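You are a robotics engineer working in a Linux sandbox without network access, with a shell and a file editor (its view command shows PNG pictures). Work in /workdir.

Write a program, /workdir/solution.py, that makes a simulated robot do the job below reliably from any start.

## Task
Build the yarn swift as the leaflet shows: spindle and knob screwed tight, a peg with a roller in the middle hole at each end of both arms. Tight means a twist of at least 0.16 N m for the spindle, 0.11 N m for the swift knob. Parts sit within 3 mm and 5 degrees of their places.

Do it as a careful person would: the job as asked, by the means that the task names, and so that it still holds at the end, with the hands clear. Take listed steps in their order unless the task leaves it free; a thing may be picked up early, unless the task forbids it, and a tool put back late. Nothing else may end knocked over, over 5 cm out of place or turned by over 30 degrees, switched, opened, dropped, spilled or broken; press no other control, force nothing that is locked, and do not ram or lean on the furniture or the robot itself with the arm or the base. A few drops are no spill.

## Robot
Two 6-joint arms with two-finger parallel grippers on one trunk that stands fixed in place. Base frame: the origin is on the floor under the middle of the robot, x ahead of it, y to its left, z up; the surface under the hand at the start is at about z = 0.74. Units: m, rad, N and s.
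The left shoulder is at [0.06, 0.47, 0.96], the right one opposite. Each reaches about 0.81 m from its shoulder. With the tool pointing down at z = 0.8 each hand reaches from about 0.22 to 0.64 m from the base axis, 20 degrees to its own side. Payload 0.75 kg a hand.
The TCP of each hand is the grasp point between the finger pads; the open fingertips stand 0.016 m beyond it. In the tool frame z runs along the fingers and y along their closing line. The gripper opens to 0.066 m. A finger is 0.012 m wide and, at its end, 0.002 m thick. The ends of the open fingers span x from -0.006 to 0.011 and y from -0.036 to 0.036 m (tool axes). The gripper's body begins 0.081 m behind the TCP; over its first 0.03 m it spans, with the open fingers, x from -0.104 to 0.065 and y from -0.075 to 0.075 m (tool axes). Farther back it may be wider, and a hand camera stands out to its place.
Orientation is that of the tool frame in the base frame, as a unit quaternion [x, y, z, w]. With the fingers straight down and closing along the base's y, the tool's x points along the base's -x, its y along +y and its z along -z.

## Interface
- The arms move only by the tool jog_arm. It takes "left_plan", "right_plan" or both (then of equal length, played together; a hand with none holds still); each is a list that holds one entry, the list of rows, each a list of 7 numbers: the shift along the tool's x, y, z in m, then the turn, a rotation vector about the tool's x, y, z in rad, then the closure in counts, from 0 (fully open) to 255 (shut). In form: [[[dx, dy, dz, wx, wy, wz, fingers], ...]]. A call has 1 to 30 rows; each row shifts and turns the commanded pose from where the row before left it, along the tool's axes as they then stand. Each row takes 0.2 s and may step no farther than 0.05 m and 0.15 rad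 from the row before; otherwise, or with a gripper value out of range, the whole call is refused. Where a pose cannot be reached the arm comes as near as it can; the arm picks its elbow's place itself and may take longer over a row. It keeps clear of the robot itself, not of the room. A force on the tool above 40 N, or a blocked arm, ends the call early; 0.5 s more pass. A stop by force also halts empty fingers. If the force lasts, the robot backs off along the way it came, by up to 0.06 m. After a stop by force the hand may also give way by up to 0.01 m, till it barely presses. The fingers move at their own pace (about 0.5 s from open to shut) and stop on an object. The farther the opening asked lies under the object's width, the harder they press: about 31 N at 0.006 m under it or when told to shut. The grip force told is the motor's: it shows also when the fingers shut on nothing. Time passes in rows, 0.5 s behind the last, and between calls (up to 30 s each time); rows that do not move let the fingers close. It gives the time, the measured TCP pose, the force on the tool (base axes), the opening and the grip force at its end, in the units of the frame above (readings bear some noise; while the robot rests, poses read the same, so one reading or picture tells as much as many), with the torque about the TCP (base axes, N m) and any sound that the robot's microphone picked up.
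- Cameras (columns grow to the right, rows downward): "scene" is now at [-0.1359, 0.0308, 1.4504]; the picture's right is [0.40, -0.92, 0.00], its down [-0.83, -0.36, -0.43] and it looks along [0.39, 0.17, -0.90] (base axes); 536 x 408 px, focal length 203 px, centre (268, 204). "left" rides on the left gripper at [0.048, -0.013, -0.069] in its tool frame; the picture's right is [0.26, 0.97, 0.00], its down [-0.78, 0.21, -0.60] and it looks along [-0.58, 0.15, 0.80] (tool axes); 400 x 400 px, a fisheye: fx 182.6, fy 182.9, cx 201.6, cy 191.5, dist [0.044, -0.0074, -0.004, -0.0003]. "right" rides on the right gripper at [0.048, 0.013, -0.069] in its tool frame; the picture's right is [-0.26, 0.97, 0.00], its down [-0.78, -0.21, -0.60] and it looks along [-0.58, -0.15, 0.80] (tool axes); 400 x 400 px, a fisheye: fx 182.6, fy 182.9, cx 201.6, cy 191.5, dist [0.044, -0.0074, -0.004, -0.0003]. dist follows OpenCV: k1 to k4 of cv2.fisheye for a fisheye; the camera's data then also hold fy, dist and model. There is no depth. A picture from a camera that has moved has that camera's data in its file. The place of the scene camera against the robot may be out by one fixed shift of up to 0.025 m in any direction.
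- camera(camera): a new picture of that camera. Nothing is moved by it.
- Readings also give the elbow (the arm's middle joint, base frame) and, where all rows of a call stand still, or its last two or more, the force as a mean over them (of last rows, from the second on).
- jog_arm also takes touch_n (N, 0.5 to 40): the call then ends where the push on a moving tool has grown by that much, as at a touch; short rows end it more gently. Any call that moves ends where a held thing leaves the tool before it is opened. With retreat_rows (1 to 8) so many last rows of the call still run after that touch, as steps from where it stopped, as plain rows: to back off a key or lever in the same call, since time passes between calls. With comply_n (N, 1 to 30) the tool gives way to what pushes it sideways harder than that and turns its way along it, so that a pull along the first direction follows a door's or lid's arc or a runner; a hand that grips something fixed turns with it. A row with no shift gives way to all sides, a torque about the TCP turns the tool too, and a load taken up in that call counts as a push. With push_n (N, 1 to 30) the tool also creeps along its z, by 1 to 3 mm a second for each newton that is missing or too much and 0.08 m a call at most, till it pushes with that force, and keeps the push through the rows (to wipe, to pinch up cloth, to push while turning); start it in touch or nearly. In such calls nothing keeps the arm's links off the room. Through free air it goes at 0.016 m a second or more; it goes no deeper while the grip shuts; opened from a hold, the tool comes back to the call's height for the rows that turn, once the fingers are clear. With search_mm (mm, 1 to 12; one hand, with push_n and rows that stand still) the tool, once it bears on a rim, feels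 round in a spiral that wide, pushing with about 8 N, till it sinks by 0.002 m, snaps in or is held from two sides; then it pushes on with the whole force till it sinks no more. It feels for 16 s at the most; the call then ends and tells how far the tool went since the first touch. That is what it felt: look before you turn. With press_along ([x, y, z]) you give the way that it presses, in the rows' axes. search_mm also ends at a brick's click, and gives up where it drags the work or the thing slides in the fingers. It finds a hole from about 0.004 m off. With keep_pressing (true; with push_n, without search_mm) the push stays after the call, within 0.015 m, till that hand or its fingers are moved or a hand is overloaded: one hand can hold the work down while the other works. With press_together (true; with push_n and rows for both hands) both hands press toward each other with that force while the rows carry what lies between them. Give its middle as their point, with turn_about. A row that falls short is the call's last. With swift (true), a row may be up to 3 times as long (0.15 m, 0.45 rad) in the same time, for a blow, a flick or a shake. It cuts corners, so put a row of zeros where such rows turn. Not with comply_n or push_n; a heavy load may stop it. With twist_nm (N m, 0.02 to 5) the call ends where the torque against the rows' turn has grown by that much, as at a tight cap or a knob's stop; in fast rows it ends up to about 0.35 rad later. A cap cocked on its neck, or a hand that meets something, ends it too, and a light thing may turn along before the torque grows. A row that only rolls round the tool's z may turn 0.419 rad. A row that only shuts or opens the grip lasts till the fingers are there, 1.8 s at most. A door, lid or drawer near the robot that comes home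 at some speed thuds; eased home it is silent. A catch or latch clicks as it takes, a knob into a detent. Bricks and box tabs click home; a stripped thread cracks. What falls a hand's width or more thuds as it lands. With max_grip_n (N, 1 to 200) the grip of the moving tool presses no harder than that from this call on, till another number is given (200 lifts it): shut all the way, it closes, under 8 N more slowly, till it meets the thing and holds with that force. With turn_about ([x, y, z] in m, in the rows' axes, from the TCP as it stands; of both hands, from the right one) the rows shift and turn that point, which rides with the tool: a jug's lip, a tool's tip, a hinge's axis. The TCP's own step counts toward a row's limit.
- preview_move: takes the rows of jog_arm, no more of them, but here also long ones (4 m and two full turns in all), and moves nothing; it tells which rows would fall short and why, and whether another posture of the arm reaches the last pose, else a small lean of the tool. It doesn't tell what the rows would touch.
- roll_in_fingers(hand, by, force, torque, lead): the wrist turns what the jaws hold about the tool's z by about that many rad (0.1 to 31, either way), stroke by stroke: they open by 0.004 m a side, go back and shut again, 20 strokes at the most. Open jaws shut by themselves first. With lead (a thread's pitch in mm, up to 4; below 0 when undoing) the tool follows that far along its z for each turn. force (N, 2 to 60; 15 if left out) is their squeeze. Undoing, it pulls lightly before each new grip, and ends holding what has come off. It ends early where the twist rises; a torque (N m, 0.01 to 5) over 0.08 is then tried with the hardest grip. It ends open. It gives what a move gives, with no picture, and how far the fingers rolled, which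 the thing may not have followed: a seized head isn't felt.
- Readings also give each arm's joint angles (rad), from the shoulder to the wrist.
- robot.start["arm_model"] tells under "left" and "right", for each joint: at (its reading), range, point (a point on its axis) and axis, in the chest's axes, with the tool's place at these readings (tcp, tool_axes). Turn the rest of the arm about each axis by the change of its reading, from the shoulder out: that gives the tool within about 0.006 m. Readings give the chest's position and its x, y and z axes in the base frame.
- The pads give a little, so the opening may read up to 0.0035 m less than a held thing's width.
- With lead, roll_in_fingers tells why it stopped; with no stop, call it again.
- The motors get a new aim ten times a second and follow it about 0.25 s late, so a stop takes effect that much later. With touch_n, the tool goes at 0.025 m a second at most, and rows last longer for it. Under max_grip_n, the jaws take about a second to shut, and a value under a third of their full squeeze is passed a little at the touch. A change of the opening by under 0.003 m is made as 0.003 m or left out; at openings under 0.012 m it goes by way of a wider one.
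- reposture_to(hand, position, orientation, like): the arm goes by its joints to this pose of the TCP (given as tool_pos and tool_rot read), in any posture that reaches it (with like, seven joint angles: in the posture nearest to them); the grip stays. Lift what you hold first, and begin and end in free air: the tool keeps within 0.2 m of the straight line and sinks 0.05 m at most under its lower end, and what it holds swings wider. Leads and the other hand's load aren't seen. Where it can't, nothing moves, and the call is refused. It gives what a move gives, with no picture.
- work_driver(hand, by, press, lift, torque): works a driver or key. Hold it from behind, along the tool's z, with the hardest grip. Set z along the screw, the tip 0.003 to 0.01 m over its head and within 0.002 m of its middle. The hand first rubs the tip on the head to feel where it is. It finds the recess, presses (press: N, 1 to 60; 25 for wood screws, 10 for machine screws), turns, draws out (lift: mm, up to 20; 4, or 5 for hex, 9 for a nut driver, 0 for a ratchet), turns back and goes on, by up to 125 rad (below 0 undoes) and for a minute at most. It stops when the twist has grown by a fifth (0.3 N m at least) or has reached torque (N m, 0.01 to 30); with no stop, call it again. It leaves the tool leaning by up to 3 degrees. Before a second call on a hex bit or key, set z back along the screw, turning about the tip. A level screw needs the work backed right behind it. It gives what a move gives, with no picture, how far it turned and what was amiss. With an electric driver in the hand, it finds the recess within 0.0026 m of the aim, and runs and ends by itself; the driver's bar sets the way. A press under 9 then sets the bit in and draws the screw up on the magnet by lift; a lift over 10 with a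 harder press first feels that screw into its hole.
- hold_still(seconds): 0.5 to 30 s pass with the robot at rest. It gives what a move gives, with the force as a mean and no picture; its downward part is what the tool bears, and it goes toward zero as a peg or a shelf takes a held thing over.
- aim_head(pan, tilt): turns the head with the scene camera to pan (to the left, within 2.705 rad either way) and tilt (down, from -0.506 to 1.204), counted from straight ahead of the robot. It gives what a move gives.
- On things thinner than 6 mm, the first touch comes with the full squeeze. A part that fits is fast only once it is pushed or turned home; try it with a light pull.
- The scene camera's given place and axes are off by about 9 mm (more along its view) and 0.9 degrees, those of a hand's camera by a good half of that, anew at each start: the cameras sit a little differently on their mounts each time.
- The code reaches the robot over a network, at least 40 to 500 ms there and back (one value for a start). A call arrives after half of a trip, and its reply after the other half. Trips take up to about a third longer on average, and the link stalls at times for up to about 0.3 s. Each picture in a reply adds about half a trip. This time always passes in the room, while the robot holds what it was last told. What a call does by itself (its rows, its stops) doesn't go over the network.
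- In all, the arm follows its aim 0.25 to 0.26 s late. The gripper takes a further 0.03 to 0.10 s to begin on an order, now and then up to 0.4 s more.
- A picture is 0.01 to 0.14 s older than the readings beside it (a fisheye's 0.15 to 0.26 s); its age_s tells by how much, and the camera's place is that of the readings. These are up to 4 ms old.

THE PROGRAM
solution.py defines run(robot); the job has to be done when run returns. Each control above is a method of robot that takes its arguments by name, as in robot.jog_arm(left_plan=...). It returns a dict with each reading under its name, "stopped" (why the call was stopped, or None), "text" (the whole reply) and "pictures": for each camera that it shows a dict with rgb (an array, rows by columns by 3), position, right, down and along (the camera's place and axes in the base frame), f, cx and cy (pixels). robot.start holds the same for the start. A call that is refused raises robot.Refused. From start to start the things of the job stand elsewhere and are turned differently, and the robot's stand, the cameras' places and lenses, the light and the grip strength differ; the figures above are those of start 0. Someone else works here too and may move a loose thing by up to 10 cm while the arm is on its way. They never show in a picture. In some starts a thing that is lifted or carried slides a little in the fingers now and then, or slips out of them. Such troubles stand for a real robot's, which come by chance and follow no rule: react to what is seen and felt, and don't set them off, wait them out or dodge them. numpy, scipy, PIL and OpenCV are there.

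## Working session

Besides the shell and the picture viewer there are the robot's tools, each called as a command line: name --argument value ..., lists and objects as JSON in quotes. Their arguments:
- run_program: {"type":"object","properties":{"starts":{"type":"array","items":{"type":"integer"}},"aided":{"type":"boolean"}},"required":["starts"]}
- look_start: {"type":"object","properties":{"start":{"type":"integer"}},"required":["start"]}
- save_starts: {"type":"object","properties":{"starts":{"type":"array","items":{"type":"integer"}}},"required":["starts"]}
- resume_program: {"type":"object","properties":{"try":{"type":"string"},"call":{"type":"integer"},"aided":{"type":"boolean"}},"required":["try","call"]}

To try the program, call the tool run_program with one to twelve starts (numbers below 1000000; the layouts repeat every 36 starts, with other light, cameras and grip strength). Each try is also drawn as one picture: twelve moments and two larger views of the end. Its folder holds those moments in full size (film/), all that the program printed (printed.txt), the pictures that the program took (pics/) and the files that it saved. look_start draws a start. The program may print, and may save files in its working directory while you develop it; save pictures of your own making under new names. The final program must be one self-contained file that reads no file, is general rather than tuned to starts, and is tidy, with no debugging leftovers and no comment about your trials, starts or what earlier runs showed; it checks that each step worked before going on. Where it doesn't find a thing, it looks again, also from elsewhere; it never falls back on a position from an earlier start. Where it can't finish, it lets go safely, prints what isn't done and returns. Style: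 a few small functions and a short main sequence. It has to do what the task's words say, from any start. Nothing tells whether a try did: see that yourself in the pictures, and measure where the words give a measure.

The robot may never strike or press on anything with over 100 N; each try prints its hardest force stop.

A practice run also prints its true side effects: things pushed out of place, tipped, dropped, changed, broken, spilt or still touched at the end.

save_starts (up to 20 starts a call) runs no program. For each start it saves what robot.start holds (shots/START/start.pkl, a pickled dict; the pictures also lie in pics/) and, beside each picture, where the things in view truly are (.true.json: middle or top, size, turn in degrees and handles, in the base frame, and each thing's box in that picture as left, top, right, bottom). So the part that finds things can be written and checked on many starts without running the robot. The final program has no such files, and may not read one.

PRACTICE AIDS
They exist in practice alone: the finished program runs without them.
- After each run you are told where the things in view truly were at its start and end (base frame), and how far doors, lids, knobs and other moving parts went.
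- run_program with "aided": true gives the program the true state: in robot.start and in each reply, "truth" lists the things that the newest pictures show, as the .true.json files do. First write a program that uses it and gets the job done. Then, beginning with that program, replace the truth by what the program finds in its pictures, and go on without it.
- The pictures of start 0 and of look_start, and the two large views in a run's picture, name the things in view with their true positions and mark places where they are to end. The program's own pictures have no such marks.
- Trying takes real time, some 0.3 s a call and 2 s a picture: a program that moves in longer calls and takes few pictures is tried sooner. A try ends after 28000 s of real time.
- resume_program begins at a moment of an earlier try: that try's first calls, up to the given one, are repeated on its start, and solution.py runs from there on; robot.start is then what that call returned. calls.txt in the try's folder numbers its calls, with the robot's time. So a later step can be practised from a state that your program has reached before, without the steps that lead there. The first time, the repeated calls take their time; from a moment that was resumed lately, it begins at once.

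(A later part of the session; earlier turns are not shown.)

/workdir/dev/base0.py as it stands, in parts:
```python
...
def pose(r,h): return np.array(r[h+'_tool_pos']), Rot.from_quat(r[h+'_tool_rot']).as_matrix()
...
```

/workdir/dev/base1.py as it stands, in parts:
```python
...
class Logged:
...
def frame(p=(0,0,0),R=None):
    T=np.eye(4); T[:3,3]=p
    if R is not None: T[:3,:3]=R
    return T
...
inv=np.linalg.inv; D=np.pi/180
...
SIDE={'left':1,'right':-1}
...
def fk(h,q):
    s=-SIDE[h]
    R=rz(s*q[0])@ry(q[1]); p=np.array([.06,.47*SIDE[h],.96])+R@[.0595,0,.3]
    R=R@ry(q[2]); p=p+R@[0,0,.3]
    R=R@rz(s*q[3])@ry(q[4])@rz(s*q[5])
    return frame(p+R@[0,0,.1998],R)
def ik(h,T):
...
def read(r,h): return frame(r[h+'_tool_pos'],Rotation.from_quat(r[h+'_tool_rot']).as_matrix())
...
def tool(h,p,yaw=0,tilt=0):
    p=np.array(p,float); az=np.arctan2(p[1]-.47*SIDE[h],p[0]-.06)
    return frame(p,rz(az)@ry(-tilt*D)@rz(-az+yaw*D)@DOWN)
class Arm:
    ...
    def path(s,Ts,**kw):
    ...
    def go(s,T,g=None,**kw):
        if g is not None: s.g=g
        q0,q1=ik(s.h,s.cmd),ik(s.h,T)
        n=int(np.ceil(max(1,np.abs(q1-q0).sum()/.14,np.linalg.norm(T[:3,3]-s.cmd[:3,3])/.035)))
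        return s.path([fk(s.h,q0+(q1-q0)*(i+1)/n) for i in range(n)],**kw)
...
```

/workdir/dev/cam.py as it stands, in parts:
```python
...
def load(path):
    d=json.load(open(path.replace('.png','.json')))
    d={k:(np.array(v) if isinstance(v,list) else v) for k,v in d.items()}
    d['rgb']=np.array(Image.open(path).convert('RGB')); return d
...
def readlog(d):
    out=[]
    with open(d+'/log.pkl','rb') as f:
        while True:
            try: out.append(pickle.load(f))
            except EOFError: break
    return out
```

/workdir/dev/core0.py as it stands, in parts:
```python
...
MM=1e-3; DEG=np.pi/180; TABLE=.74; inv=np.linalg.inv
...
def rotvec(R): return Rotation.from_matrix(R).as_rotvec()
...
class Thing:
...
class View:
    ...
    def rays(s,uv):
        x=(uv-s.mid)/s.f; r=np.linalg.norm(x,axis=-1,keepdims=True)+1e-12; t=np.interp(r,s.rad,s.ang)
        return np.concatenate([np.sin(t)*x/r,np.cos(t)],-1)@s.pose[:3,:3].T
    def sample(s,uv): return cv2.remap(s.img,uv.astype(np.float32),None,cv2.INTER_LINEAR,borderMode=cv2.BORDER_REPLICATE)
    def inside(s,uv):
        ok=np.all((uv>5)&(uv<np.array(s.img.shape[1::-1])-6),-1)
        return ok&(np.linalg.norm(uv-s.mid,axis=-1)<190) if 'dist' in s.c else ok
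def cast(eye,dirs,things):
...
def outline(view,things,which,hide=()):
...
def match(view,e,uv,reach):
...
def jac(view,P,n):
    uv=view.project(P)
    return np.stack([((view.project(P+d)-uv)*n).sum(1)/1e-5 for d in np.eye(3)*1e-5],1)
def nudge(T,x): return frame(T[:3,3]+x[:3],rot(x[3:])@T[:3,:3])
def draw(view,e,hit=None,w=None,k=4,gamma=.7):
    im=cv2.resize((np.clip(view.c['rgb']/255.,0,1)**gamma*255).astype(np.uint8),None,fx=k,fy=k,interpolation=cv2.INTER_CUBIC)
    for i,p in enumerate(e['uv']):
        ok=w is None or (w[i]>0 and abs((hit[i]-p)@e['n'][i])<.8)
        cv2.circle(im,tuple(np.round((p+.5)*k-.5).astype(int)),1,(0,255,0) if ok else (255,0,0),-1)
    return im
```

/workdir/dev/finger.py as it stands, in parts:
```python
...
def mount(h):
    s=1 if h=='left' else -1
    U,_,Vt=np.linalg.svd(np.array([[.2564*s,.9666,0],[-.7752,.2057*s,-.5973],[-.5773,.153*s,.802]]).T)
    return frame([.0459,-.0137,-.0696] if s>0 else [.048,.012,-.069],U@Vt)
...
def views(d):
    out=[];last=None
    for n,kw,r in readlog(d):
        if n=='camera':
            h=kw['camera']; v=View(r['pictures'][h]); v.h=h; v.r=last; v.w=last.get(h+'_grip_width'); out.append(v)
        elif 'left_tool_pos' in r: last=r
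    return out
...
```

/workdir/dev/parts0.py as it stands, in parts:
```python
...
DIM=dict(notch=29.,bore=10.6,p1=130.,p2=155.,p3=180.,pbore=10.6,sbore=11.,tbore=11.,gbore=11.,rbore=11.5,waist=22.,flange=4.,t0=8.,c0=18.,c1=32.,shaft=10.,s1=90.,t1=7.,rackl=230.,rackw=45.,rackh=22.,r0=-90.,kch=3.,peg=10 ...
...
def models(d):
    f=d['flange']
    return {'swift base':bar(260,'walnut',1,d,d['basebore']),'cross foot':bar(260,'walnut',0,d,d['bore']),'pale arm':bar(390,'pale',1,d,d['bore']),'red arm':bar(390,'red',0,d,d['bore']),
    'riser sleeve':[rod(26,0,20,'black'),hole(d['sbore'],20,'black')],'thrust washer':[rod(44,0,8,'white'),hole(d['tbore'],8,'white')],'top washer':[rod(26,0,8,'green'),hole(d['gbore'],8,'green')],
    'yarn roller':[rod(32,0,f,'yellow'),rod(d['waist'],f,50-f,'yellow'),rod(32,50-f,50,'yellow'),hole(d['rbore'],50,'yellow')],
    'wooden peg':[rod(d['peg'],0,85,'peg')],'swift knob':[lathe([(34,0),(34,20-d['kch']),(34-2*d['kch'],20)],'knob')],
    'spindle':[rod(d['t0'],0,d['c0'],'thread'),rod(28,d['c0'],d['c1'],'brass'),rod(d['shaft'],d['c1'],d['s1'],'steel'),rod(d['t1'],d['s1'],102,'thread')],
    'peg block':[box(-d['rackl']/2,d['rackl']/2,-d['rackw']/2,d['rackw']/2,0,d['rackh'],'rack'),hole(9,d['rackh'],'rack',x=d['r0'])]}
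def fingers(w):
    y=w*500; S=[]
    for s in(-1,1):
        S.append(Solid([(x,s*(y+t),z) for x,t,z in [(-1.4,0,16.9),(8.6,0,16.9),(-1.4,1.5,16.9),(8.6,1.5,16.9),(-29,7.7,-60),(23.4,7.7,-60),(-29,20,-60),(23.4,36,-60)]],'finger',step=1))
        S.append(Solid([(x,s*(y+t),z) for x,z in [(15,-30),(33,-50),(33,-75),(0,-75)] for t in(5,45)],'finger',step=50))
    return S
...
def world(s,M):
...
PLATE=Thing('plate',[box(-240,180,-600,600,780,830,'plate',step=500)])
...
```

```bash
cd /workdir; export OMP_NUM_THREADS=1 OPENBLAS_NUM_THREADS=1
cat > dev/bundle.py <<'E'
import sys; sys.path.insert(0,'dev')
from parts0 import *
import core0,collections
mounts=pickle.load(open('dev/mounts.pkl','rb')); F=pickle.load(open('dev/fitted.pkl','rb'))
d=dict(DIM); keys=list(d); nd=len(keys)+1; bias=0.
M=models(d); data={}
for s in(0,2,3,6):
    vs=views(f'runs/007_start{s}')+(views('runs/006_start0') if s==0 else [])
    for v,(P,q,g) in zip(vs,F[s]): v.pose,v.q,v.gain=P,q,g
    th=world(s,M)
    for t in th: t.pose0=t.pose.copy()
    data[s]=(vs,th)
for rnd,reach in enumerate((5,5,4,3,3,2,2,2)):
    M=models(d); dM=[models({**d,k:d[k]+.1}) for k in keys]
    dV={n:[np.array([(m[n][i].V-a.V)*10 for m in dM]) for i,a in enumerate(M[n])] for n in M}
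    Hd=np.eye(nd)*.1; gd=np.zeros(nd); keep=[]; allr=[]
    for s,(vs,th) in data.items():
        for t in th: t.solids=M[t.name]
        n=6*len(vs)+6*len(th)+nd; H=np.zeros((n,n)); g=np.zeros(n); o=6*len(vs)
        H[:o,:o]+=np.eye(o)*1e4
        for i,t in enumerate(th):
            sg=np.array([.3*MM,.3*MM,.01*MM,1e-4,1e-4,.3*DEG])
            if t.name=='spindle': sg=np.array([2*MM]*3+[.02,.02,.02])
            if t.name=='wooden peg': sg=np.array([.3*MM]*3+[.01,.01,.01])
            if t.name in('swift knob','peg block'): sg[:2]=.02
            x=np.r_[t.pose[:3,3]-t.pose0[:3,3],rotvec(t.pose[:3,:3]@t.pose0[:3,:3].T)]
            j=o+6*i+np.arange(6); H[j,j]+=1/sg**2; g[j]-=x/sg**2
        for vi,v in enumerate(vs):
            e=outline(v,th+[PLATE,Thing('hand',fingers(v.w),v.pose@inv(mounts[s,v.h]))],range(len(th)),[len(th),len(th)+1])
            hit,w,c=match(v,e,e['uv'],reach); r=((hit-e['uv'])*e['n']).sum(1); J3=jac(v,e['P'],e['n'])
            lum=np.clip(e['con'].mean(1),-1,1); r=r-bias*lum
            J=np.zeros((len(r),6+6*len(th)+nd)); J[:,:6]=-np.c_[J3,np.cross(e['P']-v.pose[:3,3],J3)]; J[:,-1]=lum
            for i in np.unique(e['who']):
                t=th[i]; m=e['who']==i; J[m,6+6*i:12+6*i]=np.c_[J3[m],np.cross(e['P'][m]-t.pose[:3,3],J3[m])]
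                for k in np.unique(e['sid'][m]):
                    mm=m&(e['sid']==k); a,b,f=t.solids[k].ab[e['j'][mm]].T; a=a.astype(int); b=b.astype(int); D=dV[t.name][k]
                    J[mm,-nd:-1]=((D[:,a]*(1-f[:,None])+D[:,b]*f[:,None])*(J3[mm]@t.pose[:3,:3])).sum(2).T
            W=w*c/(1+(r/(.25*reach))**2)/.7**2; j=np.r_[6*vi+np.arange(6),o:n]
            H[np.ix_(j,j)]+=J.T*W@J; g[j]+=J.T*W@r; allr.append(r[w>0]); e.update(hit=hit,w=w,r=r,info=(J.T*W@J)[:6,:6]); v.e=e; v.q=np.mean((w>0)&(abs(r)<.7))
        A=inv(H[:-nd,:-nd]); B=H[-nd:,:-nd]; Hd+=H[-nd:,-nd:]-B@A@B.T; gd+=g[-nd:]-B@A@g[:-nd]; keep.append((A,B,g[:-nd]))
    xd=np.linalg.solve(Hd,gd); bias+=xd[-1]
    for k,x in zip(keys,xd): d[k]+=x
    for (A,B,g),(vs,th) in zip(keep,data.values()):
        x=(A@(g-B.T@xd)).reshape(-1,6)
        for o,xx in zip(vs+th,x): o.pose=nudge(o.pose,xx)
    print({k:round(float(x),2) for k,x in d.items()},round(bias,3),np.median(abs(np.concatenate(allr))),flush=True)
print({k:round(float(x),2) for k,x in zip(keys,np.sqrt(np.diag(inv(Hd))))})
for s,(vs,th) in data.items():
    print(s,np.round([v.q for v in vs],2))
    for t in th[-2:]: print(t.name,(inv(t.pose0)@t.pose)[:3,3])
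pickle.dump((d,{s:([(v.pose,v.q,v.gain,v.e['info']) for v in vs],[t.pose for t in th]) for s,(vs,th) in data.items()}),open('dev/bundle.pkl','wb'))
vs=data[0][0]; ims=[draw(v,v.e,v.e['hit'],v.e['w'],k=4)[300:1200,300:1300] for v in [vs[37+i] for i in(1,7,8,15)]]
Image.fromarray(np.vstack([np.hstack(ims[:2]),np.hstack(ims[2:])])).save('view/a.png')
E
time python3 dev/bundle.py
```

```text
{'notch': 29.09, 'bore': 11.06, 'p1': 122.98, 'p2': 150.85, 'p3': 180.03, 'pbore': 10.49, 'sbore': 11.71, 'tbore': 10.78, 'gbore': 11.48, 'rbore': 11.8, 'waist': 21.25, 'flange': 3.13, 't0': 7.37, 'c0': 17.78, 'c1': 32.53, 'shaft': 10.57, 's1': 88.55, 't1': 6.44, 'rackl': 221.63, 'rackw': 58.17, 'rackh': 21.88, 'r0': -89.96, 'kch': 3.6, 'peg': 9.8, 'W': 28.19, 'basebore': 11.01} -0.159 0.2988822270948587
{'notch': 29.12, 'bore': 11.12, 'p1': 120.25, 'p2': 150.07, 'p3': 180.04, 'pbore': 10.62, 'sbore': 11.79, 'tbore': 10.76, 'gbore': 11.53, 'rbore': 11.82, 'waist': 21.05, 'flange': 2.56, 't0': 6.93, 'c0': 17.61, 'c1': 32.89, 'shaft': 11.13, 's1': 88.31, 't1': 5.91, 'rackl': 220.56, 'rackw': 60.06, 'rackh': 21.88, 'r0': -90.2, 'kch': 4.11, 'peg': 9.76, 'W': 28.19, 'basebore': 11.16} -0.163 0.2229141077406731
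{'notch': 29.16, 'bore': 11.16, 'p1': 120.05, 'p2': 150.0, 'p3': 180.04, 'pbore': 10.82, 'sbore': 11.83, 'tbore': 10.78, 'gbore': 11.53, 'rbore': 11.84, 'waist': 20.99, 'flange': 2.17, 't0': 6.58, 'c0': 17.31, 'c1': 32.82, 'shaft': 11.71, 's1': 88.12, 't1': 5.37, 'rackl': 220.44, 'rackw': 60.21, 'rackh': 21.92, 'r0': -90.27, 'kch': 4.62, 'peg': 9.78, 'W': 28.18, 'basebore': 11.2} -0.168 0.19925499147746534
{'notch': 29.18, 'bore': 11.22, 'p1': 120.03, 'p2': 150.0, 'p3': 180.02, 'pbore': 10.85, 'sbore': 11.87, 'tbore': 10.81, 'gbore': 11.57, 'rbore': 11.89, 'waist': 20.98, 'flange': 1.87, 't0': 6.71, 'c0': 17.17, 'c1': 32.8, 'shaft': 12.0, 's1': 88.01, 't1': 5.06, 'rackl': 220.42, 'rackw': 60.21, 'rackh': 21.94, 'r0': -90.27, 'kch': 4.97, 'peg': 9.78, 'W': 28.17, 'basebore': 11.25} -0.179 0.19355598432585738
{'notch': 29.2, 'bore': 11.23, 'p1': 120.01, 'p2': 150.0, 'p3': 180.03, 'pbore': 10.86, 'sbore': 11.86, 'tbore': 10.81, 'gbore': 11.58, 'rbore': 11.93, 'waist': 20.97, 'flange': 1.63, 't0': 6.93, 'c0': 17.04, 'c1': 32.73, 'shaft': 12.27, 's1': 88.17, 't1': 4.62, 'rackl': 220.44, 'rackw': 60.22, 'rackh': 21.94, 'r0': -90.29, 'kch': 5.15, 'peg': 9.78, 'W': 28.16, 'basebore': 11.26} -0.18 0.1899560092517131
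{'notch': 29.2, 'bore': 11.28, 'p1': 120.01, 'p2': 149.98, 'p3': 180.02, 'pbore': 10.91, 'sbore': 11.89, 'tbore': 10.84, 'gbore': 11.63, 'rbore': 11.99, 'waist': 20.98, 'flange': 1.48, 't0': 7.14, 'c0': 17.06, 'c1': 32.79, 'shaft': 12.29, 's1': 88.19, 't1': 4.44, 'rackl': 220.43, 'rackw': 60.21, 'rackh': 21.97, 'r0': -90.3, 'kch': 5.29, 'peg': 9.79, 'W': 28.15, 'basebore': 11.31} -0.195 0.18668725210426956
{'notch': 29.2, 'bore': 11.3, 'p1': 119.99, 'p2': 149.97, 'p3': 180.0, 'pbore': 10.92, 'sbore': 11.89, 'tbore': 10.86, 'gbore': 11.62, 'rbore': 12.01, 'waist': 20.99, 'flange': 1.35, 't0': 7.27, 'c0': 17.04, 'c1': 32.77, 'shaft': 12.28, 's1': 88.2, 't1': 4.34, 'rackl': 220.44, 'rackw': 60.21, 'rackh': 21.97, 'r0': -90.32, 'kch': 5.38, 'peg': 9.8, 'W': 28.14, 'basebore': 11.33} -0.199 0.18288206167615725
{'notch': 29.2, 'bore': 11.31, 'p1': 120.0, 'p2': 149.97, 'p3': 180.0, 'pbore': 10.92, 'sbore': 11.9, 'tbore': 10.86, 'gbore': 11.62, 'rbore': 12.01, 'waist': 20.99, 'flange': 1.25, 't0': 7.37, 'c0': 17.06, 'c1': 32.78, 'shaft': 12.23, 's1': 88.27, 't1': 4.21, 'rackl': 220.45, 'rackw': 60.22, 'rackh': 21.97, 'r0': -90.25, 'kch': 5.45, 'peg': 9.79, 'W': 28.14, 'basebore': 11.32} -0.201 0.18246631945508057
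{'notch': 0.07, 'bore': 0.05, 'p1': 0.05, 'p2': 0.05, 'p3': 0.05, 'pbore': 0.04, 'sbore': 0.07, 'tbore': 0.08, 'gbore': 0.1, 'rbore': 0.05, 'waist': 0.07, 'flange': 0.06, 't0': 0.15, 'c0': 0.14, 'c1': 0.15, 'shaft': 0.22, 's1': 0.2, 't1': 0.25, 'rackl': 0.12, 'rackw': 0.05, 'rackh': 0.04, 'r0': 0.11, 'kch': 0.14, 'peg': 0.03, 'W': 0.01, 'basebore': 0.1}
0 [0.86 0.9  0.92 0.89 0.96 0.87 0.9  0.95 0.87 0.91 0.72 0.75 0.91 0.87 0.87 0.77 0.75 0.73 0.68 0.92 0.98 0.96 0.94 0.93 0.93 0.8  0.8  0.82 0.86 0.74 0.81 0.69 0.81
 0.75 0.77 0.79 0.72 0.79 0.92 0.84 0.87 0.96 0.84 0.74 0.84 0.77 0.65 0.88 0.73 0.78 0.74 0.81 0.81 0.82 0.82 0.82]
peg block [0.0005 0.0009 0.    ]
swift knob [-0.0006 -0.0002 -0.    ]
2 [0.88 0.84 0.85 0.85 0.96 0.89 0.84 0.94 0.82 0.83 0.83 0.82 0.8  0.96 0.84 0.79 0.8  0.55 0.93 0.72 0.8  0.87 0.95 0.91 0.83 0.77 0.78 0.76 0.78 0.84 0.81 0.76 0.84
 0.78 0.74 0.7  0.74]
peg block [-0.0001  0.0003  0.    ]
swift knob [-0.0002 -0.0003  0.    ]
3 [0.88 0.89 0.87 0.86 0.93 0.96 0.91 0.93 0.87 0.86 0.73 0.85 0.85 0.88 0.86 0.83 0.78 0.58 0.91 0.9  0.9  0.95 0.88 0.84 0.9  0.86 0.88 0.87 0.89 0.81 0.84 0.82 0.8
 0.8  0.76 0.81 0.79]
peg block [0.0006 0.     0.    ]
swift knob [ 0.0004 -0.      0.    ]
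6 [0.95 0.94 0.94 0.94 0.85 0.92 0.71 0.86 0.94 0.65 0.85 0.89 0.62 0.87 0.77 0.76 0.73 0.52 0.97 0.82 0.92 0.82 0.76 0.69 0.68 0.81 0.82 0.82 0.8  0.83 0.78 0.83 0.78
 0.8  0.82 0.84 0.8 ]
peg block [ 0.0002 -0.0001  0.    ]
swift knob [ 0.0004 -0.0005  0.    ]
real	1m7.706s
user	1m7.097s
sys	0m0.580s
```

View /workdir/view/a.png

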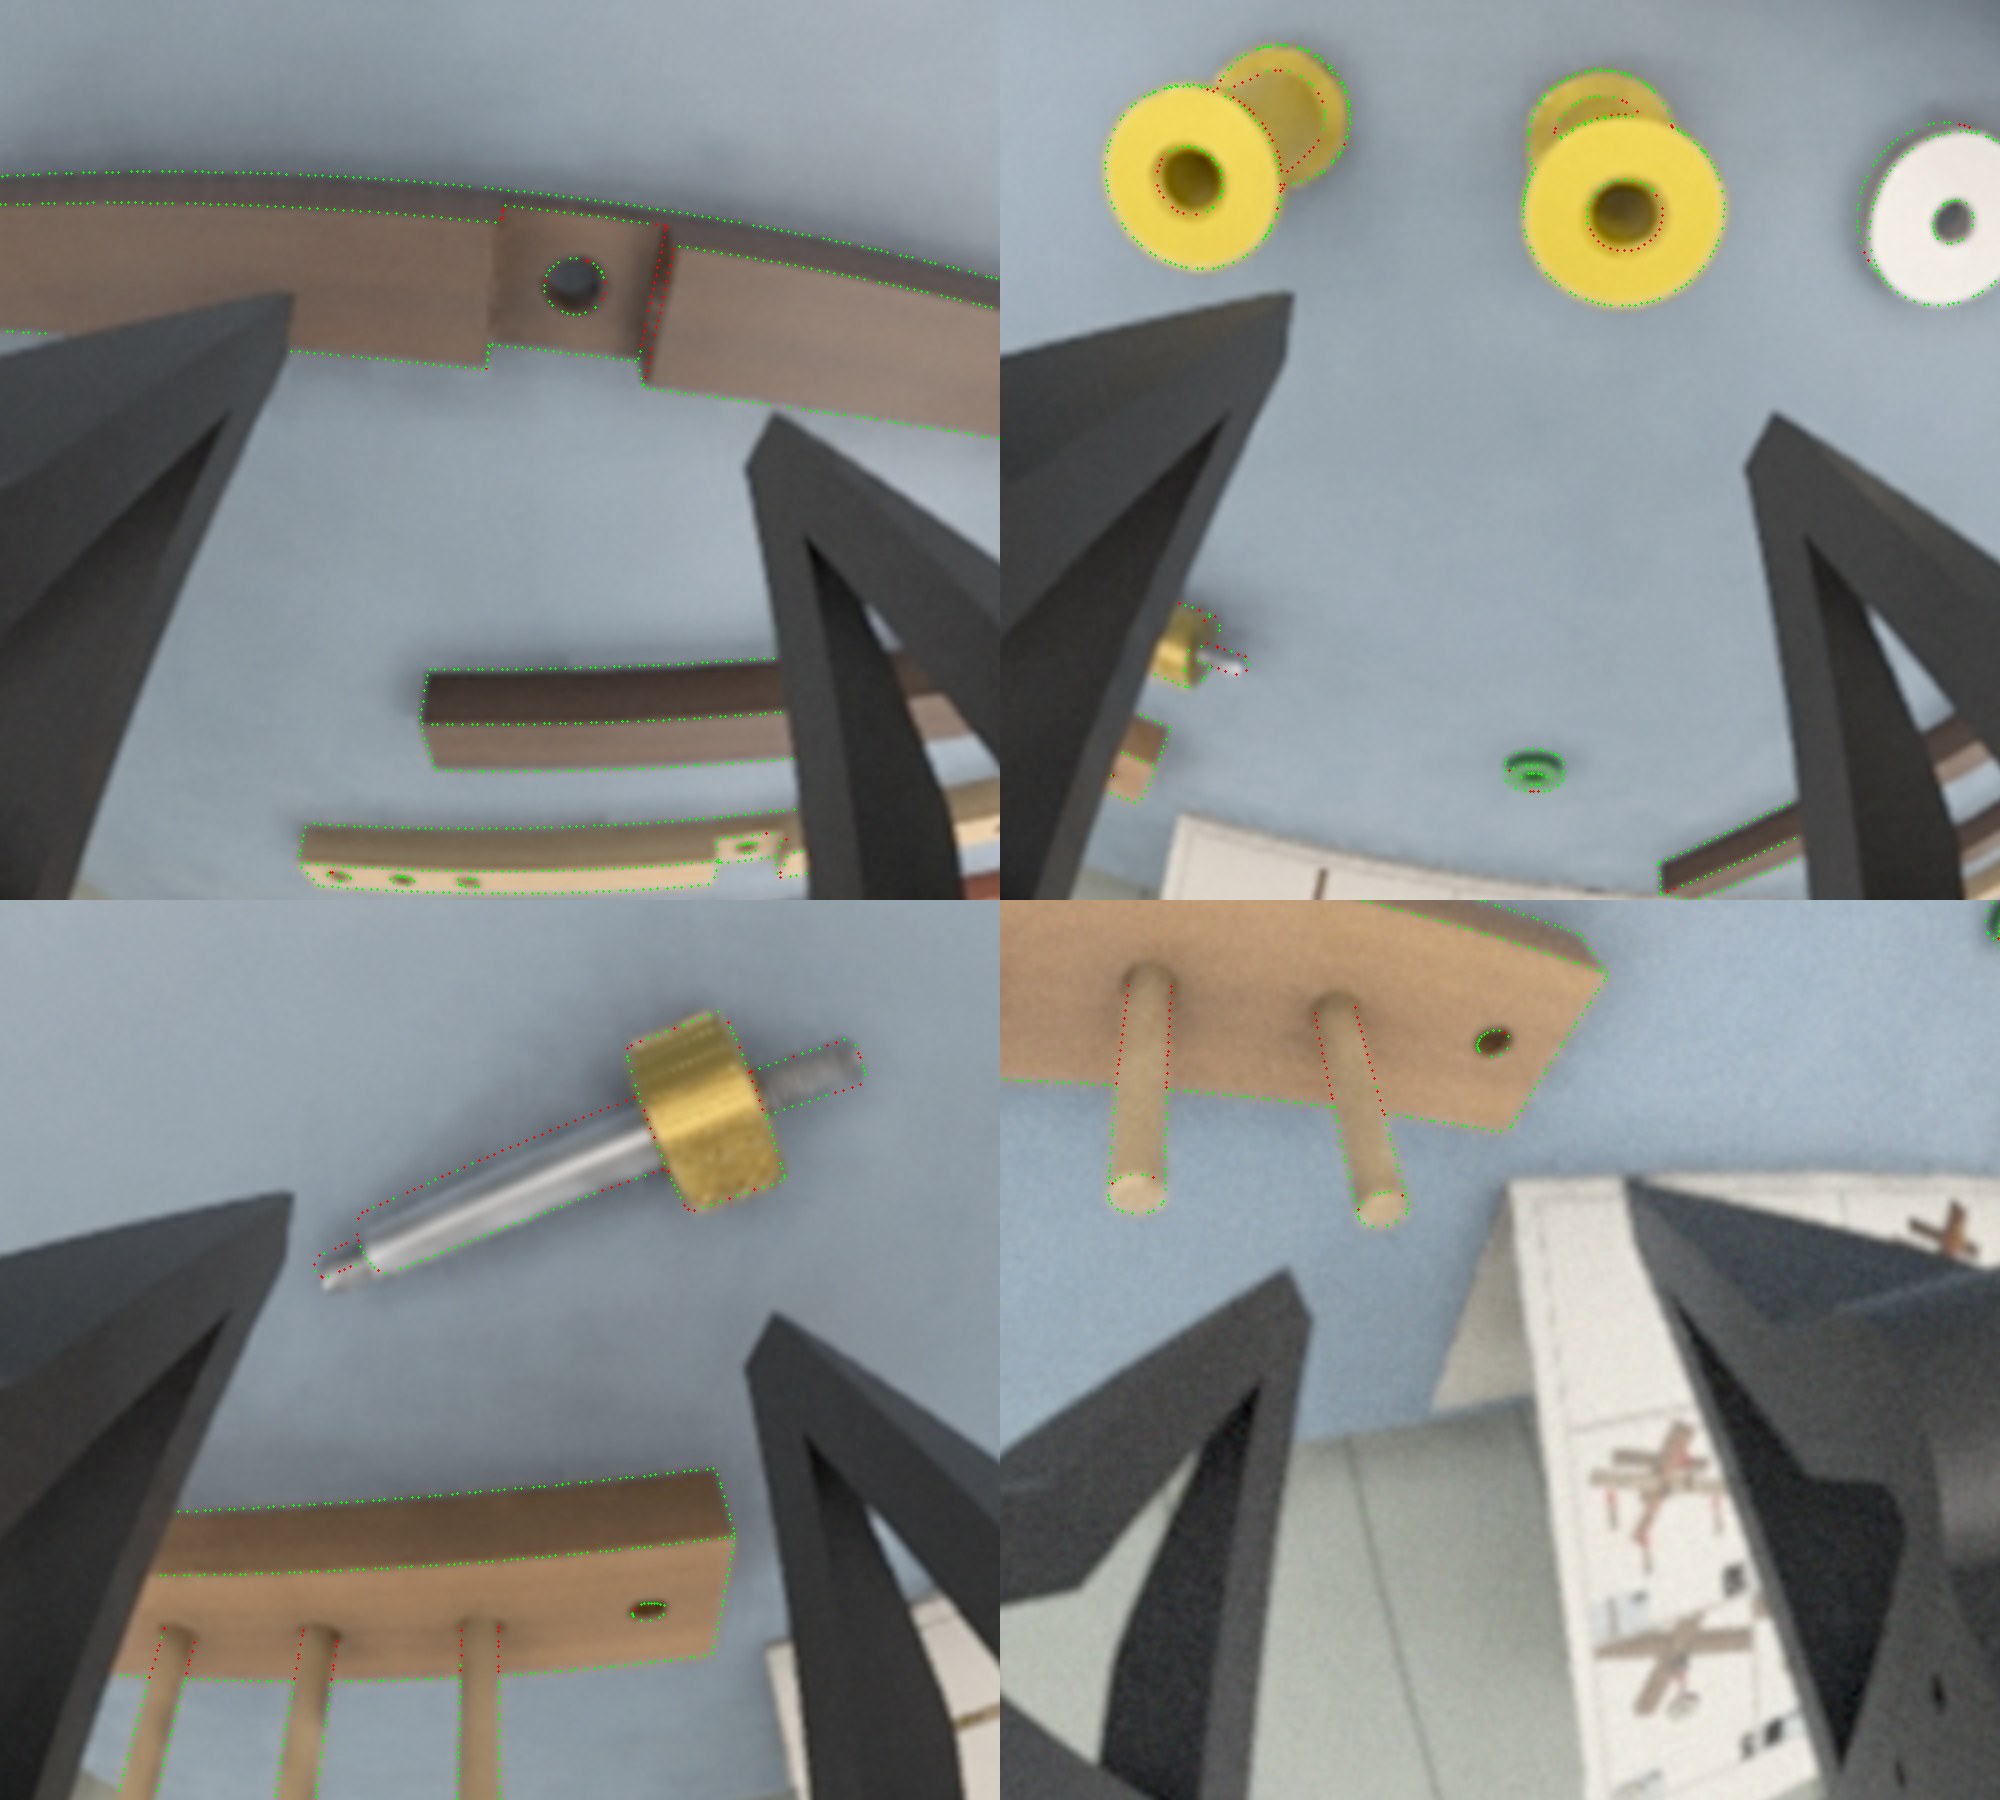

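```bash
cd /workdir; export OMP_NUM_THREADS=1 OPENBLAS_NUM_THREADS=1
cat > dev/armfit.py <<'E'
import sys; sys.path.insert(0,'dev')
from parts0 import *
from base1 import fk,ik,read,joints
from cam import readlog
mounts=pickle.load(open('dev/mounts.pkl','rb')); d,B=pickle.load(open('dev/bundle.pkl','rb'))
def diff(A,T): return np.r_[A[:3,3]-T[:3,3],rotvec(A[:3,:3]@T[:3,:3].T)]
def jacq(h,q): T=fk(h,q); return np.array([diff(fk(h,q+e*1e-6),T)*1e6 for e in np.eye(6)]).T
rows={}
for s in (0,2,3,6):
    i=0
    for run in [f'runs/007_start{s}']+(['runs/006_start0'] if s==0 else []):
        play={h:np.zeros(6) for h in('left','right')}; last={}
        for n,kw,r in readlog(run):
            if n=='camera':
                h=kw['camera']; P,q,g,info=B[s][0][i]; i+=1
                T=read(cur,h); v=View(r['pictures'][h]); 
                A=P@inv(mounts[s,h]); e=diff(A,T); 
                G=np.eye(6); G[:3,3:]=np.cross(np.eye(3),(A-P)[:3,3]).T
                rows.setdefault((s,h),[]).append((ik(h,T),play[h].copy(),e,G@inv(info)@G.T*4,q,diff(v.read@inv(mount(h)),T)))
            elif 'left_tool_pos' in r:
                cur=r
                for h in play:
                    q=ik(h,read(r,h))
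                    if h in last: play[h]=np.clip(play[h]+(q-last[h])/.012,-1,1)
                    last[h]=q
pickle.dump(rows,open('dev/armrows.pkl','wb'))
def feats(h,q,play,use):
    J=jacq(h,q); T=fk(h,q); R=T[:3,:3]; F=[];S=[]
    if 'o' in use: F.append(J); S+=[.03]*6
    if 't' in use: F.append(np.r_[R,np.zeros((3,3))]); S+=[.008]*3
    if 'r' in use: F.append(np.r_[np.zeros((3,2)),R[:,:2]]); S+=[.006]*2
    if 'b' in use: F.append(np.eye(6)[:,:3]); S+=[.008]*3
    if 'B' in use: F.append(np.r_[np.cross(np.eye(3),T[:3,3]-[.06,.47*(1 if h=='left' else -1),.96]).T,np.eye(3)][:,:2]); S+=[.01]*2
    if 'p' in use: F.append(J*play); S+=[.01]*6
    if 'P' in use: F.append((J*play)[:,[0,3,5]]); S+=[.01]*3
    if 'g' in use: F.append((J*J[2])[:,1:5]); S+=[.03]*4
    if 'w' in use: F.append(np.r_[np.zeros((3,2)),J[3:,3:5]]); S+=[.03]*2
    return np.hstack(F),np.array(S)
if __name__=='__main__':
  for use in sys.argv[1:]:
    allr=[];X=[]
    for (s,h),R in rows.items():
        A=[feats(h,r[0],r[1],use) for r in R]; S=A[0][1]; H=np.diag(1/S**2); g=0
        Ws=[inv(r[3]+np.diag([.5e-3]*3+[.003]*3)**2) for r in R]
        for (F,_),r,W in zip(A,R,Ws): H=H+F.T@W@F; g=g+F.T@W@r[2]
        X.append(np.linalg.solve(H,g))
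        allr+=[r[2]-F@np.linalg.solve(H-F.T@W@F,g-F.T@W@r[2]) for (F,_),r,W in zip(A,R,Ws)]
    allr=np.array(allr); print(use,np.sqrt((allr**2).mean(0))*1000,np.median(abs(allr),0)*1480)
  print(np.round(np.array(X)*1000,1))
E
python3 dev/armfit.py o ot otr otrP otrp otrPg otrPb otrPB otrPw otrPgb otrPgw otrpgwbB otrpg
```

```text
o [1.7668 1.902  0.9997 4.8972 4.918  6.1601] [1.0408 1.2625 0.8049 4.191  4.5138 3.5226]
ot [1.7057 1.8854 0.7398 4.8342 4.4341 6.1722] [1.1822 1.1721 0.4452 4.7181 4.2795 3.3233]
otr [1.6372 1.8737 0.7463 4.3013 3.3347 6.1739] [1.209  1.1703 0.4761 3.664  3.1428 2.7251]
otrP [1.5182 1.7872 0.7466 4.2469 3.6446 6.0491] [1.1792 1.3249 0.4711 3.7043 3.5107 4.5048]
otrp [1.4703 1.7993 0.7674 4.2724 3.9495 6.0378] [1.2328 1.336  0.4278 3.8539 3.7215 4.5391]
otrPg [1.4712 1.8054 0.7622 4.3157 3.6809 6.0456] [1.0511 1.431  0.3804 3.5808 3.4304 4.5236]
otrPb [0.9047 1.0568 0.7978 3.3269 3.129  6.0416] [0.6218 0.7298 0.505  2.7393 2.6892 4.8275]
otrPB [1.5152 1.5655 0.6871 4.0562 4.1878 5.9489] [1.1812 1.1281 0.4948 3.257  3.3277 4.3668]
otrPw [1.418  1.7841 0.7984 3.5176 3.0555 6.1024] [0.9399 1.0767 0.4512 2.9329 2.2992 4.7724]
otrPgb [0.9035 1.0479 0.7292 3.3107 3.1182 6.0512] [0.6107 0.7402 0.4892 2.516  3.0378 4.9247]
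otrPgw [1.3912 1.7965 0.7712 3.5452 3.3177 6.0915] [0.8687 1.0638 0.3688 3.0473 2.7304 4.7311]
otrpgwbB [0.9199 1.0208 0.5356 2.8948 2.692  6.0742] [0.5309 0.6539 0.323  2.0503 2.2136 4.9092]
otrpg [1.4075 1.8151 0.7685 4.33   3.9435 6.0319] [1.0146 1.2565 0.3647 3.8422 3.6447 4.4144]
[[ 11.5 -23.1  18.  -17.8 -45.1  51.2   0.5   0.1  -2.    0.8  -7.6   1.2   0.2   0.1  -9.1   0.4  -4.4 -13.8 -24.2 -35.   42.8]
 [ 16.    3.8   8.  -26.5 -32.5 -37.7   0.6   0.5  -4.9   4.8  -6.   -1.2   0.   -1.1  -3.6   0.1  -3.2   4.4   3.4   2.    6.2]
 [-15.6  -1.4  -4.8  43.5  -4.5  -8.8  -0.3   0.8  -0.1   1.5  -1.2   0.1   0.8  -0.4  -3.4  -1.2  -3.3  12.6 -32.8  -5.7  22.6]
 [-15.6  10.7   1.9  41.5   2.2   7.9  -0.1  -0.4  -4.7   1.8  -4.5  -4.3  -3.2  -3.1  -1.9   1.2  -9.5  12.8   7.2  -0.6  -8.8]
 [ 13.1   3.7  -1.5 -29.5  -2.9  10.4   0.3   0.1  -1.8   1.   -4.   -0.2   0.8   1.6  -0.9   1.1   1.    6.    2.5  -5.   10.6]
 [ 22.6   5.4 -24.6 -70.7  27.8  11.4  -0.3   0.7   2.6   3.   -1.7  -0.4   2.5   2.5   5.   -2.3   1.   -9.6   2.9   0.   -2.4]
 [-27.4  -6.8  -4.7  79.1  -9.7 -17.4  -0.1   1.3  -0.4   5.5  -3.8   1.7   2.3   0.4  -7.2   0.4  -2.5   5.6 -33.   -7.4 -10.3]
 [ -5.3  10.3 -13.2   5.6  20.5 -37.   -0.3  -0.2  -1.6  -0.2  -4.5  -2.3  -0.1  -0.7   0.7  -0.1  -6.    5.7  -8.9   0.2 -13.2]]
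```

```bash
cd /workdir; export OMP_NUM_THREADS=1 OPENBLAS_NUM_THREADS=1
cat > dev/colfit.py <<'E'
import sys; sys.path.insert(0,'dev')
from parts0 import *
import collections
mounts=pickle.load(open('dev/mounts.pkl','rb')); d,B=pickle.load(open('dev/bundle.pkl','rb')); d.update(shaft=10,t1=6,t0=8)
M=models(d); g=np.stack(np.meshgrid(np.arange(20,380,1.5),np.arange(10,300,1.5)),-1)
for s in (0,2,3,6):
    vs=views(f'runs/007_start{s}')+(views('runs/006_start0') if s==0 else []); th=world(s,M)
    for t,P in zip(th,B[s][1]): t.pose=P
    C=collections.defaultdict(list); G=collections.defaultdict(list)
    for v,(P,q,gain,_) in list(zip(vs,B[s][0]))[3:]:
        v.pose=P; T=th+[PLATE,Thing('hand',fingers(v.w),P@inv(mounts[s,v.h]))]
        R=v.rays(g.reshape(-1,2)); dep,own,col,sid,nz=cast(P[:3,3],R,T); im=v.sample(g).reshape(-1,3)
        X=P[:3,3]+dep[:,None]*R
        key=((own+1)*1000+sid*10+(nz>.5)).reshape(g.shape[:2]).astype(np.float32); k=np.ones((3,3))
        ok=(cv2.erode(key,k)==cv2.dilate(key,k)).ravel()&v.inside(g.reshape(-1,2))
        tab=ok&(own<0)&(X[:,0]>.22)&(X[:,0]<.62)&(X[:,1]>-.3)&(X[:,1]<.8); gain=np.median(im[tab],0); G[v.h].append(gain)
        for i,t in enumerate(T):
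            for k,so in enumerate(t.solids):
                for top in(0,1):
                    m=ok&(own==i)&(sid==k)&((nz>.5)==top)
                    if m.sum()>5: C[so.name+('_hole' if so.dark<1 else ''),top,v.h].append(np.median(im[m],0)/gain)
    print('start',s,{h:(np.min(x,0).round(),np.max(x,0).round()) for h,x in G.items()})
    for n in sorted({k[0] for k in C}): print('  %-12s'%n,*['%-18s'%(np.round(np.median(C[n,top,h],0),2) if C[n,top,h] else '') for top in(1,0) for h in('left','right')])
E
python3 dev/colfit.py
```

```text
start 0 {'left': (array([ 94., 106., 115.], dtype=float32), array([141., 156., 168.], dtype=float32)), 'right': (array([129., 147., 162.], dtype=float32), array([151., 170., 186.], dtype=float32))}
  black        [0.66 0.58 0.53]                      [0.19 0.19 0.2 ]   [0.21 0.21 0.22]  
  black_hole   [0.06 0.06 0.06]                                                           
  brass        [1.27 0.9  0.38]   [1.32 0.96 0.42]   [0.66 0.52 0.24]   [0.35 0.29 0.17]  
  finger       [0.39 0.34 0.3 ]   [0.29 0.26 0.23]   [0.26 0.24 0.22]   [0.29 0.27 0.24]  
  green        [0.61 0.95 0.51]   [0.59 0.88 0.51]   [0.24 0.44 0.25]                     
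  green_hole   [0.25 0.34 0.25]                                                           
  knob                            [0.62 0.45 0.35]   [0.3  0.23 0.2 ]   [0.32 0.25 0.22]  
  pale         [1.54 1.15 0.77]                      [0.79 0.58 0.38]                     
  pale_hole    [0.44 0.33 0.2 ]                                                           
  peg          [1.56 1.15 0.77]   [1.34 1.01 0.69]   [1.02 0.73 0.48]   [1.08 0.78 0.51]  
  plate        [0.52 0.46 0.42]   [0.58 0.51 0.46]   [0.24 0.23 0.22]   [0.27 0.25 0.24]  
  rack         [1.16 0.76 0.47]   [1.13 0.74 0.46]   [0.68 0.45 0.28]   [0.7  0.47 0.31]  
  rack_hole    [0.34 0.19 0.08]                                                           
  red          [1.33 0.68 0.49]                      [0.64 0.32 0.22]                     
  red_hole     [0.37 0.13 0.06]                                                           
  steel        [1.27 1.14 1.06]   [1.37 1.22 1.12]                                        
  thread       [0.77 0.69 0.65]   [0.71 0.65 0.62]                                        
  walnut       [0.74 0.53 0.4 ]   [0.8  0.61 0.51]   [0.34 0.24 0.2 ]   [0.42 0.3  0.23]  
  walnut_hole  [0.26 0.21 0.19]                                                           
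  white        [1.8  1.57 1.39]   [1.71 1.51 1.37]   [0.79 0.71 0.65]                     
  white_hole   [0.51 0.46 0.42]                                                           
  yellow       [1.35 1.   0.31]   [1.69 1.36 0.46]   [1.03 0.78 0.21]   [0.99 0.76 0.21]  
  yellow_hole  [0.58 0.39 0.01]   [0.53 0.35 0.03]                                        
start 2 {'left': (array([ 92., 105., 119.], dtype=float32), array([147., 167., 186.], dtype=float32)), 'right': (array([123., 142., 159.], dtype=float32), array([147., 169., 189.], dtype=float32))}
  black        [0.51 0.45 0.41]                      [0.18 0.18 0.19]   [0.19 0.19 0.2 ]  
  black_hole   [0.04 0.05 0.05]                                                           
  brass        [0.93 0.91 0.9 ]   [0.95 0.88 0.85]   [0.9  0.9  0.91]   [0.7  0.71 0.73]  
  finger       [0.38 0.33 0.3 ]   [0.28 0.25 0.23]   [0.28 0.25 0.22]   [0.27 0.25 0.22]  
  green        [0.56 0.9  0.48]                                                           
  knob                            [0.83 0.6  0.48]                      [0.31 0.23 0.2 ]  
  pale         [1.52 1.12 0.74]                      [0.79 0.58 0.38]                     
  pale_hole    [0.49 0.33 0.19]                                                           
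  peg                                                [1.2  0.85 0.54]   [1.06 0.78 0.51]  
  plate        [0.5  0.44 0.4 ]   [0.56 0.5  0.46]   [0.26 0.24 0.23]   [0.26 0.25 0.24]  
  rack         [1.24 0.83 0.52]   [1.14 0.76 0.47]   [0.66 0.43 0.27]   [0.59 0.4  0.24]  
  red          [1.23 0.62 0.44]                      [0.53 0.25 0.19]                     
  red_hole     [0.31 0.1  0.05]                                                           
  steel        [1.44 1.13 1.  ]   [1.03 0.9  0.84]                                        
  thread       [0.84 0.82 0.84]   [0.85 0.77 0.72]                                        
  walnut       [0.78 0.55 0.43]   [0.87 0.63 0.49]   [0.35 0.25 0.19]   [0.3  0.23 0.19]  
  walnut_hole  [0.23 0.22 0.2 ]   [0.34 0.3  0.3 ]                                        
  white                           [1.68 1.47 1.3 ]                                        
  white_hole                      [0.44 0.42 0.42]                                        
  yellow                          [1.67 1.31 0.4 ]   [1.02 0.77 0.21]   [1.   0.76 0.21]  
  yellow_hole                     [0.47 0.32 0.02]                                        
start 3 {'left': (array([108., 120., 128.], dtype=float32), array([158., 173., 184.], dtype=float32)), 'right': (array([109., 128., 139.], dtype=float32), array([138., 159., 175.], dtype=float32))}
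  black                           [0.51 0.45 0.41]                      [0.22 0.22 0.23]  
  black_hole                      [0.13 0.13 0.13]                                        
  brass                           [1.47 1.03 0.43]                      [0.58 0.46 0.2 ]  
  finger       [0.37 0.33 0.29]   [0.29 0.26 0.23]   [0.27 0.24 0.22]   [0.28 0.25 0.23]  
  green                           [0.63 0.98 0.54]                                        
  green_hole                      [0.3  0.34 0.3 ]                                        
  knob                            [0.89 0.64 0.5 ]                      [0.33 0.24 0.2 ]  
  pale         [1.55 1.14 0.76]                      [0.91 0.66 0.43]                     
  pale_hole    [0.44 0.3  0.16]                                                           
  peg                             [1.62 1.21 0.84]   [1.14 0.79 0.5 ]   [1.07 0.77 0.49]  
  plate        [0.52 0.45 0.4 ]   [0.49 0.43 0.39]   [0.27 0.25 0.23]   [0.28 0.26 0.25]  
  rack         [1.32 0.83 0.49]   [1.15 0.76 0.48]   [0.69 0.47 0.31]   [0.64 0.43 0.27]  
  rack_hole    [0.29 0.16 0.07]                                                           
  red          [1.29 0.65 0.47]                      [0.61 0.29 0.21]                     
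  red_hole     [0.35 0.14 0.08]                                                           
  steel        [1.14 1.01 0.95]   [1.19 1.04 0.96]                                        
  thread       [0.53 0.5  0.49]   [0.99 0.87 0.79]                                        
  walnut       [0.81 0.59 0.46]   [0.97 0.7  0.55]   [0.38 0.26 0.21]   [0.33 0.23 0.18]  
  walnut_hole  [0.29 0.25 0.22]                                                           
  white                           [1.76 1.53 1.36]                                        
  yellow       [1.53 1.16 0.41]   [1.76 1.36 0.39]   [1.07 0.81 0.22]   [0.99 0.73 0.21]  
  yellow_hole  [0.56 0.36 0.03]   [0.44 0.3  0.05]                                        
start 6 {'left': (array([110., 126., 133.], dtype=float32), array([165., 184., 192.], dtype=float32)), 'right': (array([131., 151., 162.], dtype=float32), array([168., 192., 206.], dtype=float32))}
  black        [0.56 0.49 0.45]   [0.59 0.52 0.47]   [0.22 0.23 0.22]   [0.19 0.2  0.2 ]  
  black_hole                      [0.11 0.11 0.12]                                        
  brass        [1.23 0.89 0.36]   [1.36 0.98 0.42]   [0.64 0.5  0.23]   [0.64 0.46 0.19]  
  finger       [0.4  0.36 0.33]   [0.23 0.21 0.2 ]   [0.27 0.24 0.22]   [0.26 0.24 0.22]  
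  green                           [0.61 1.   0.53]                                        
  green_hole                      [0.3  0.39 0.3 ]                                        
  knob                            [0.91 0.67 0.53]                      [0.34 0.26 0.22]  
  pale         [1.51 1.13 0.76]                      [0.83 0.6  0.4 ]                     
  pale_hole    [0.52 0.36 0.2 ]                                                           
  peg                             [1.23 0.93 0.64]   [1.08 0.75 0.46]   [1.01 0.74 0.49]  
  plate        [0.57 0.5  0.45]   [0.58 0.51 0.47]   [0.26 0.24 0.23]   [0.26 0.24 0.23]  
  rack         [1.27 0.84 0.51]   [1.09 0.73 0.45]   [0.61 0.4  0.26]   [0.63 0.42 0.27]  
  rack_hole    [0.26 0.14 0.05]   [0.36 0.21 0.09]                                        
  red          [1.3  0.67 0.48]                      [0.63 0.32 0.24]                     
  red_hole     [0.4  0.14 0.06]                                                           
  steel        [1.1  0.98 0.9 ]   [1.14 0.99 0.9 ]                                        
  thread       [0.94 0.84 0.78]   [0.89 0.8  0.74]                                        
  walnut       [0.76 0.54 0.41]   [0.81 0.57 0.44]   [0.36 0.26 0.2 ]   [0.36 0.27 0.21]  
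  walnut_hole  [0.23 0.21 0.18]                                                           
  white        [1.6  1.42 1.3 ]   [1.63 1.45 1.35]                                        
  white_hole   [0.52 0.48 0.43]                                                           
  yellow                          [1.52 1.31 0.56]   [0.98 0.74 0.2 ]   [0.96 0.73 0.2 ]  
  yellow_hole                     [0.53 0.34 0.01]                                        
```

```bash
cd /workdir; cat dev/base1.py - > solution.py <<'E'
def run(robot):
    robot=Logged(robot); rng=np.random.default_rng(1); out={}
    L=Arm(robot,'left'); Q=Arm(robot,'right')
    Q.go(tool('right',[0.33,-0.33,0.97]))
    a=np.array([14,22,18,14,14,18])*1e-3
    for A,p,yaw,tilt in((L,[.4,.22,.9],0,0),(Q,[.36,.1,.92],60,40)):
        h=A.h; T0=tool(h,p,yaw,tilt); A.go(T0)
        def rec(name,T): out.setdefault((h,name),[]).append(np.r_[ik(h,read(A.r,h))-ik(h,T),read(A.r,h)[:3,3]-T[:3,3]]*1000)
        def alt(n,top=1): return top*np.linspace(1,0,n)*(-1.)**np.arange(n)
        for name,seq in(('plain',[0]),('d7',alt(7)),('d14',alt(14)),('d10big',alt(10,1.6)),('d7x2',np.repeat(alt(7),2)),('uni',[2,2,1,0]),('step',[1.5,1.5,0]),('slow',[2,2,1.6,1.2,.9,.6,.3,0])):
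            for i in range(9):
                T=frame(rng.uniform(-.004,.004,3))@T0; q=ik(h,T)
                A.path([fk(h,q+a*f) for f in seq]); rec(name,T)
                if name=='d14':
                    T=frame([0,0,-.008])@T; A.path([T]); rec('d14+down',T)
        for i in range(8):
            A.path([frame([0,0,z])@T0 for z in(.015,.015,.01,.005,0)]); rec('peck',T0)
        A.go(tool(h,[.33,.4*SIDE[h],.97]))
    pickle.dump(out,open('out.pkl','wb'))
E
```

```text
(no output)
```

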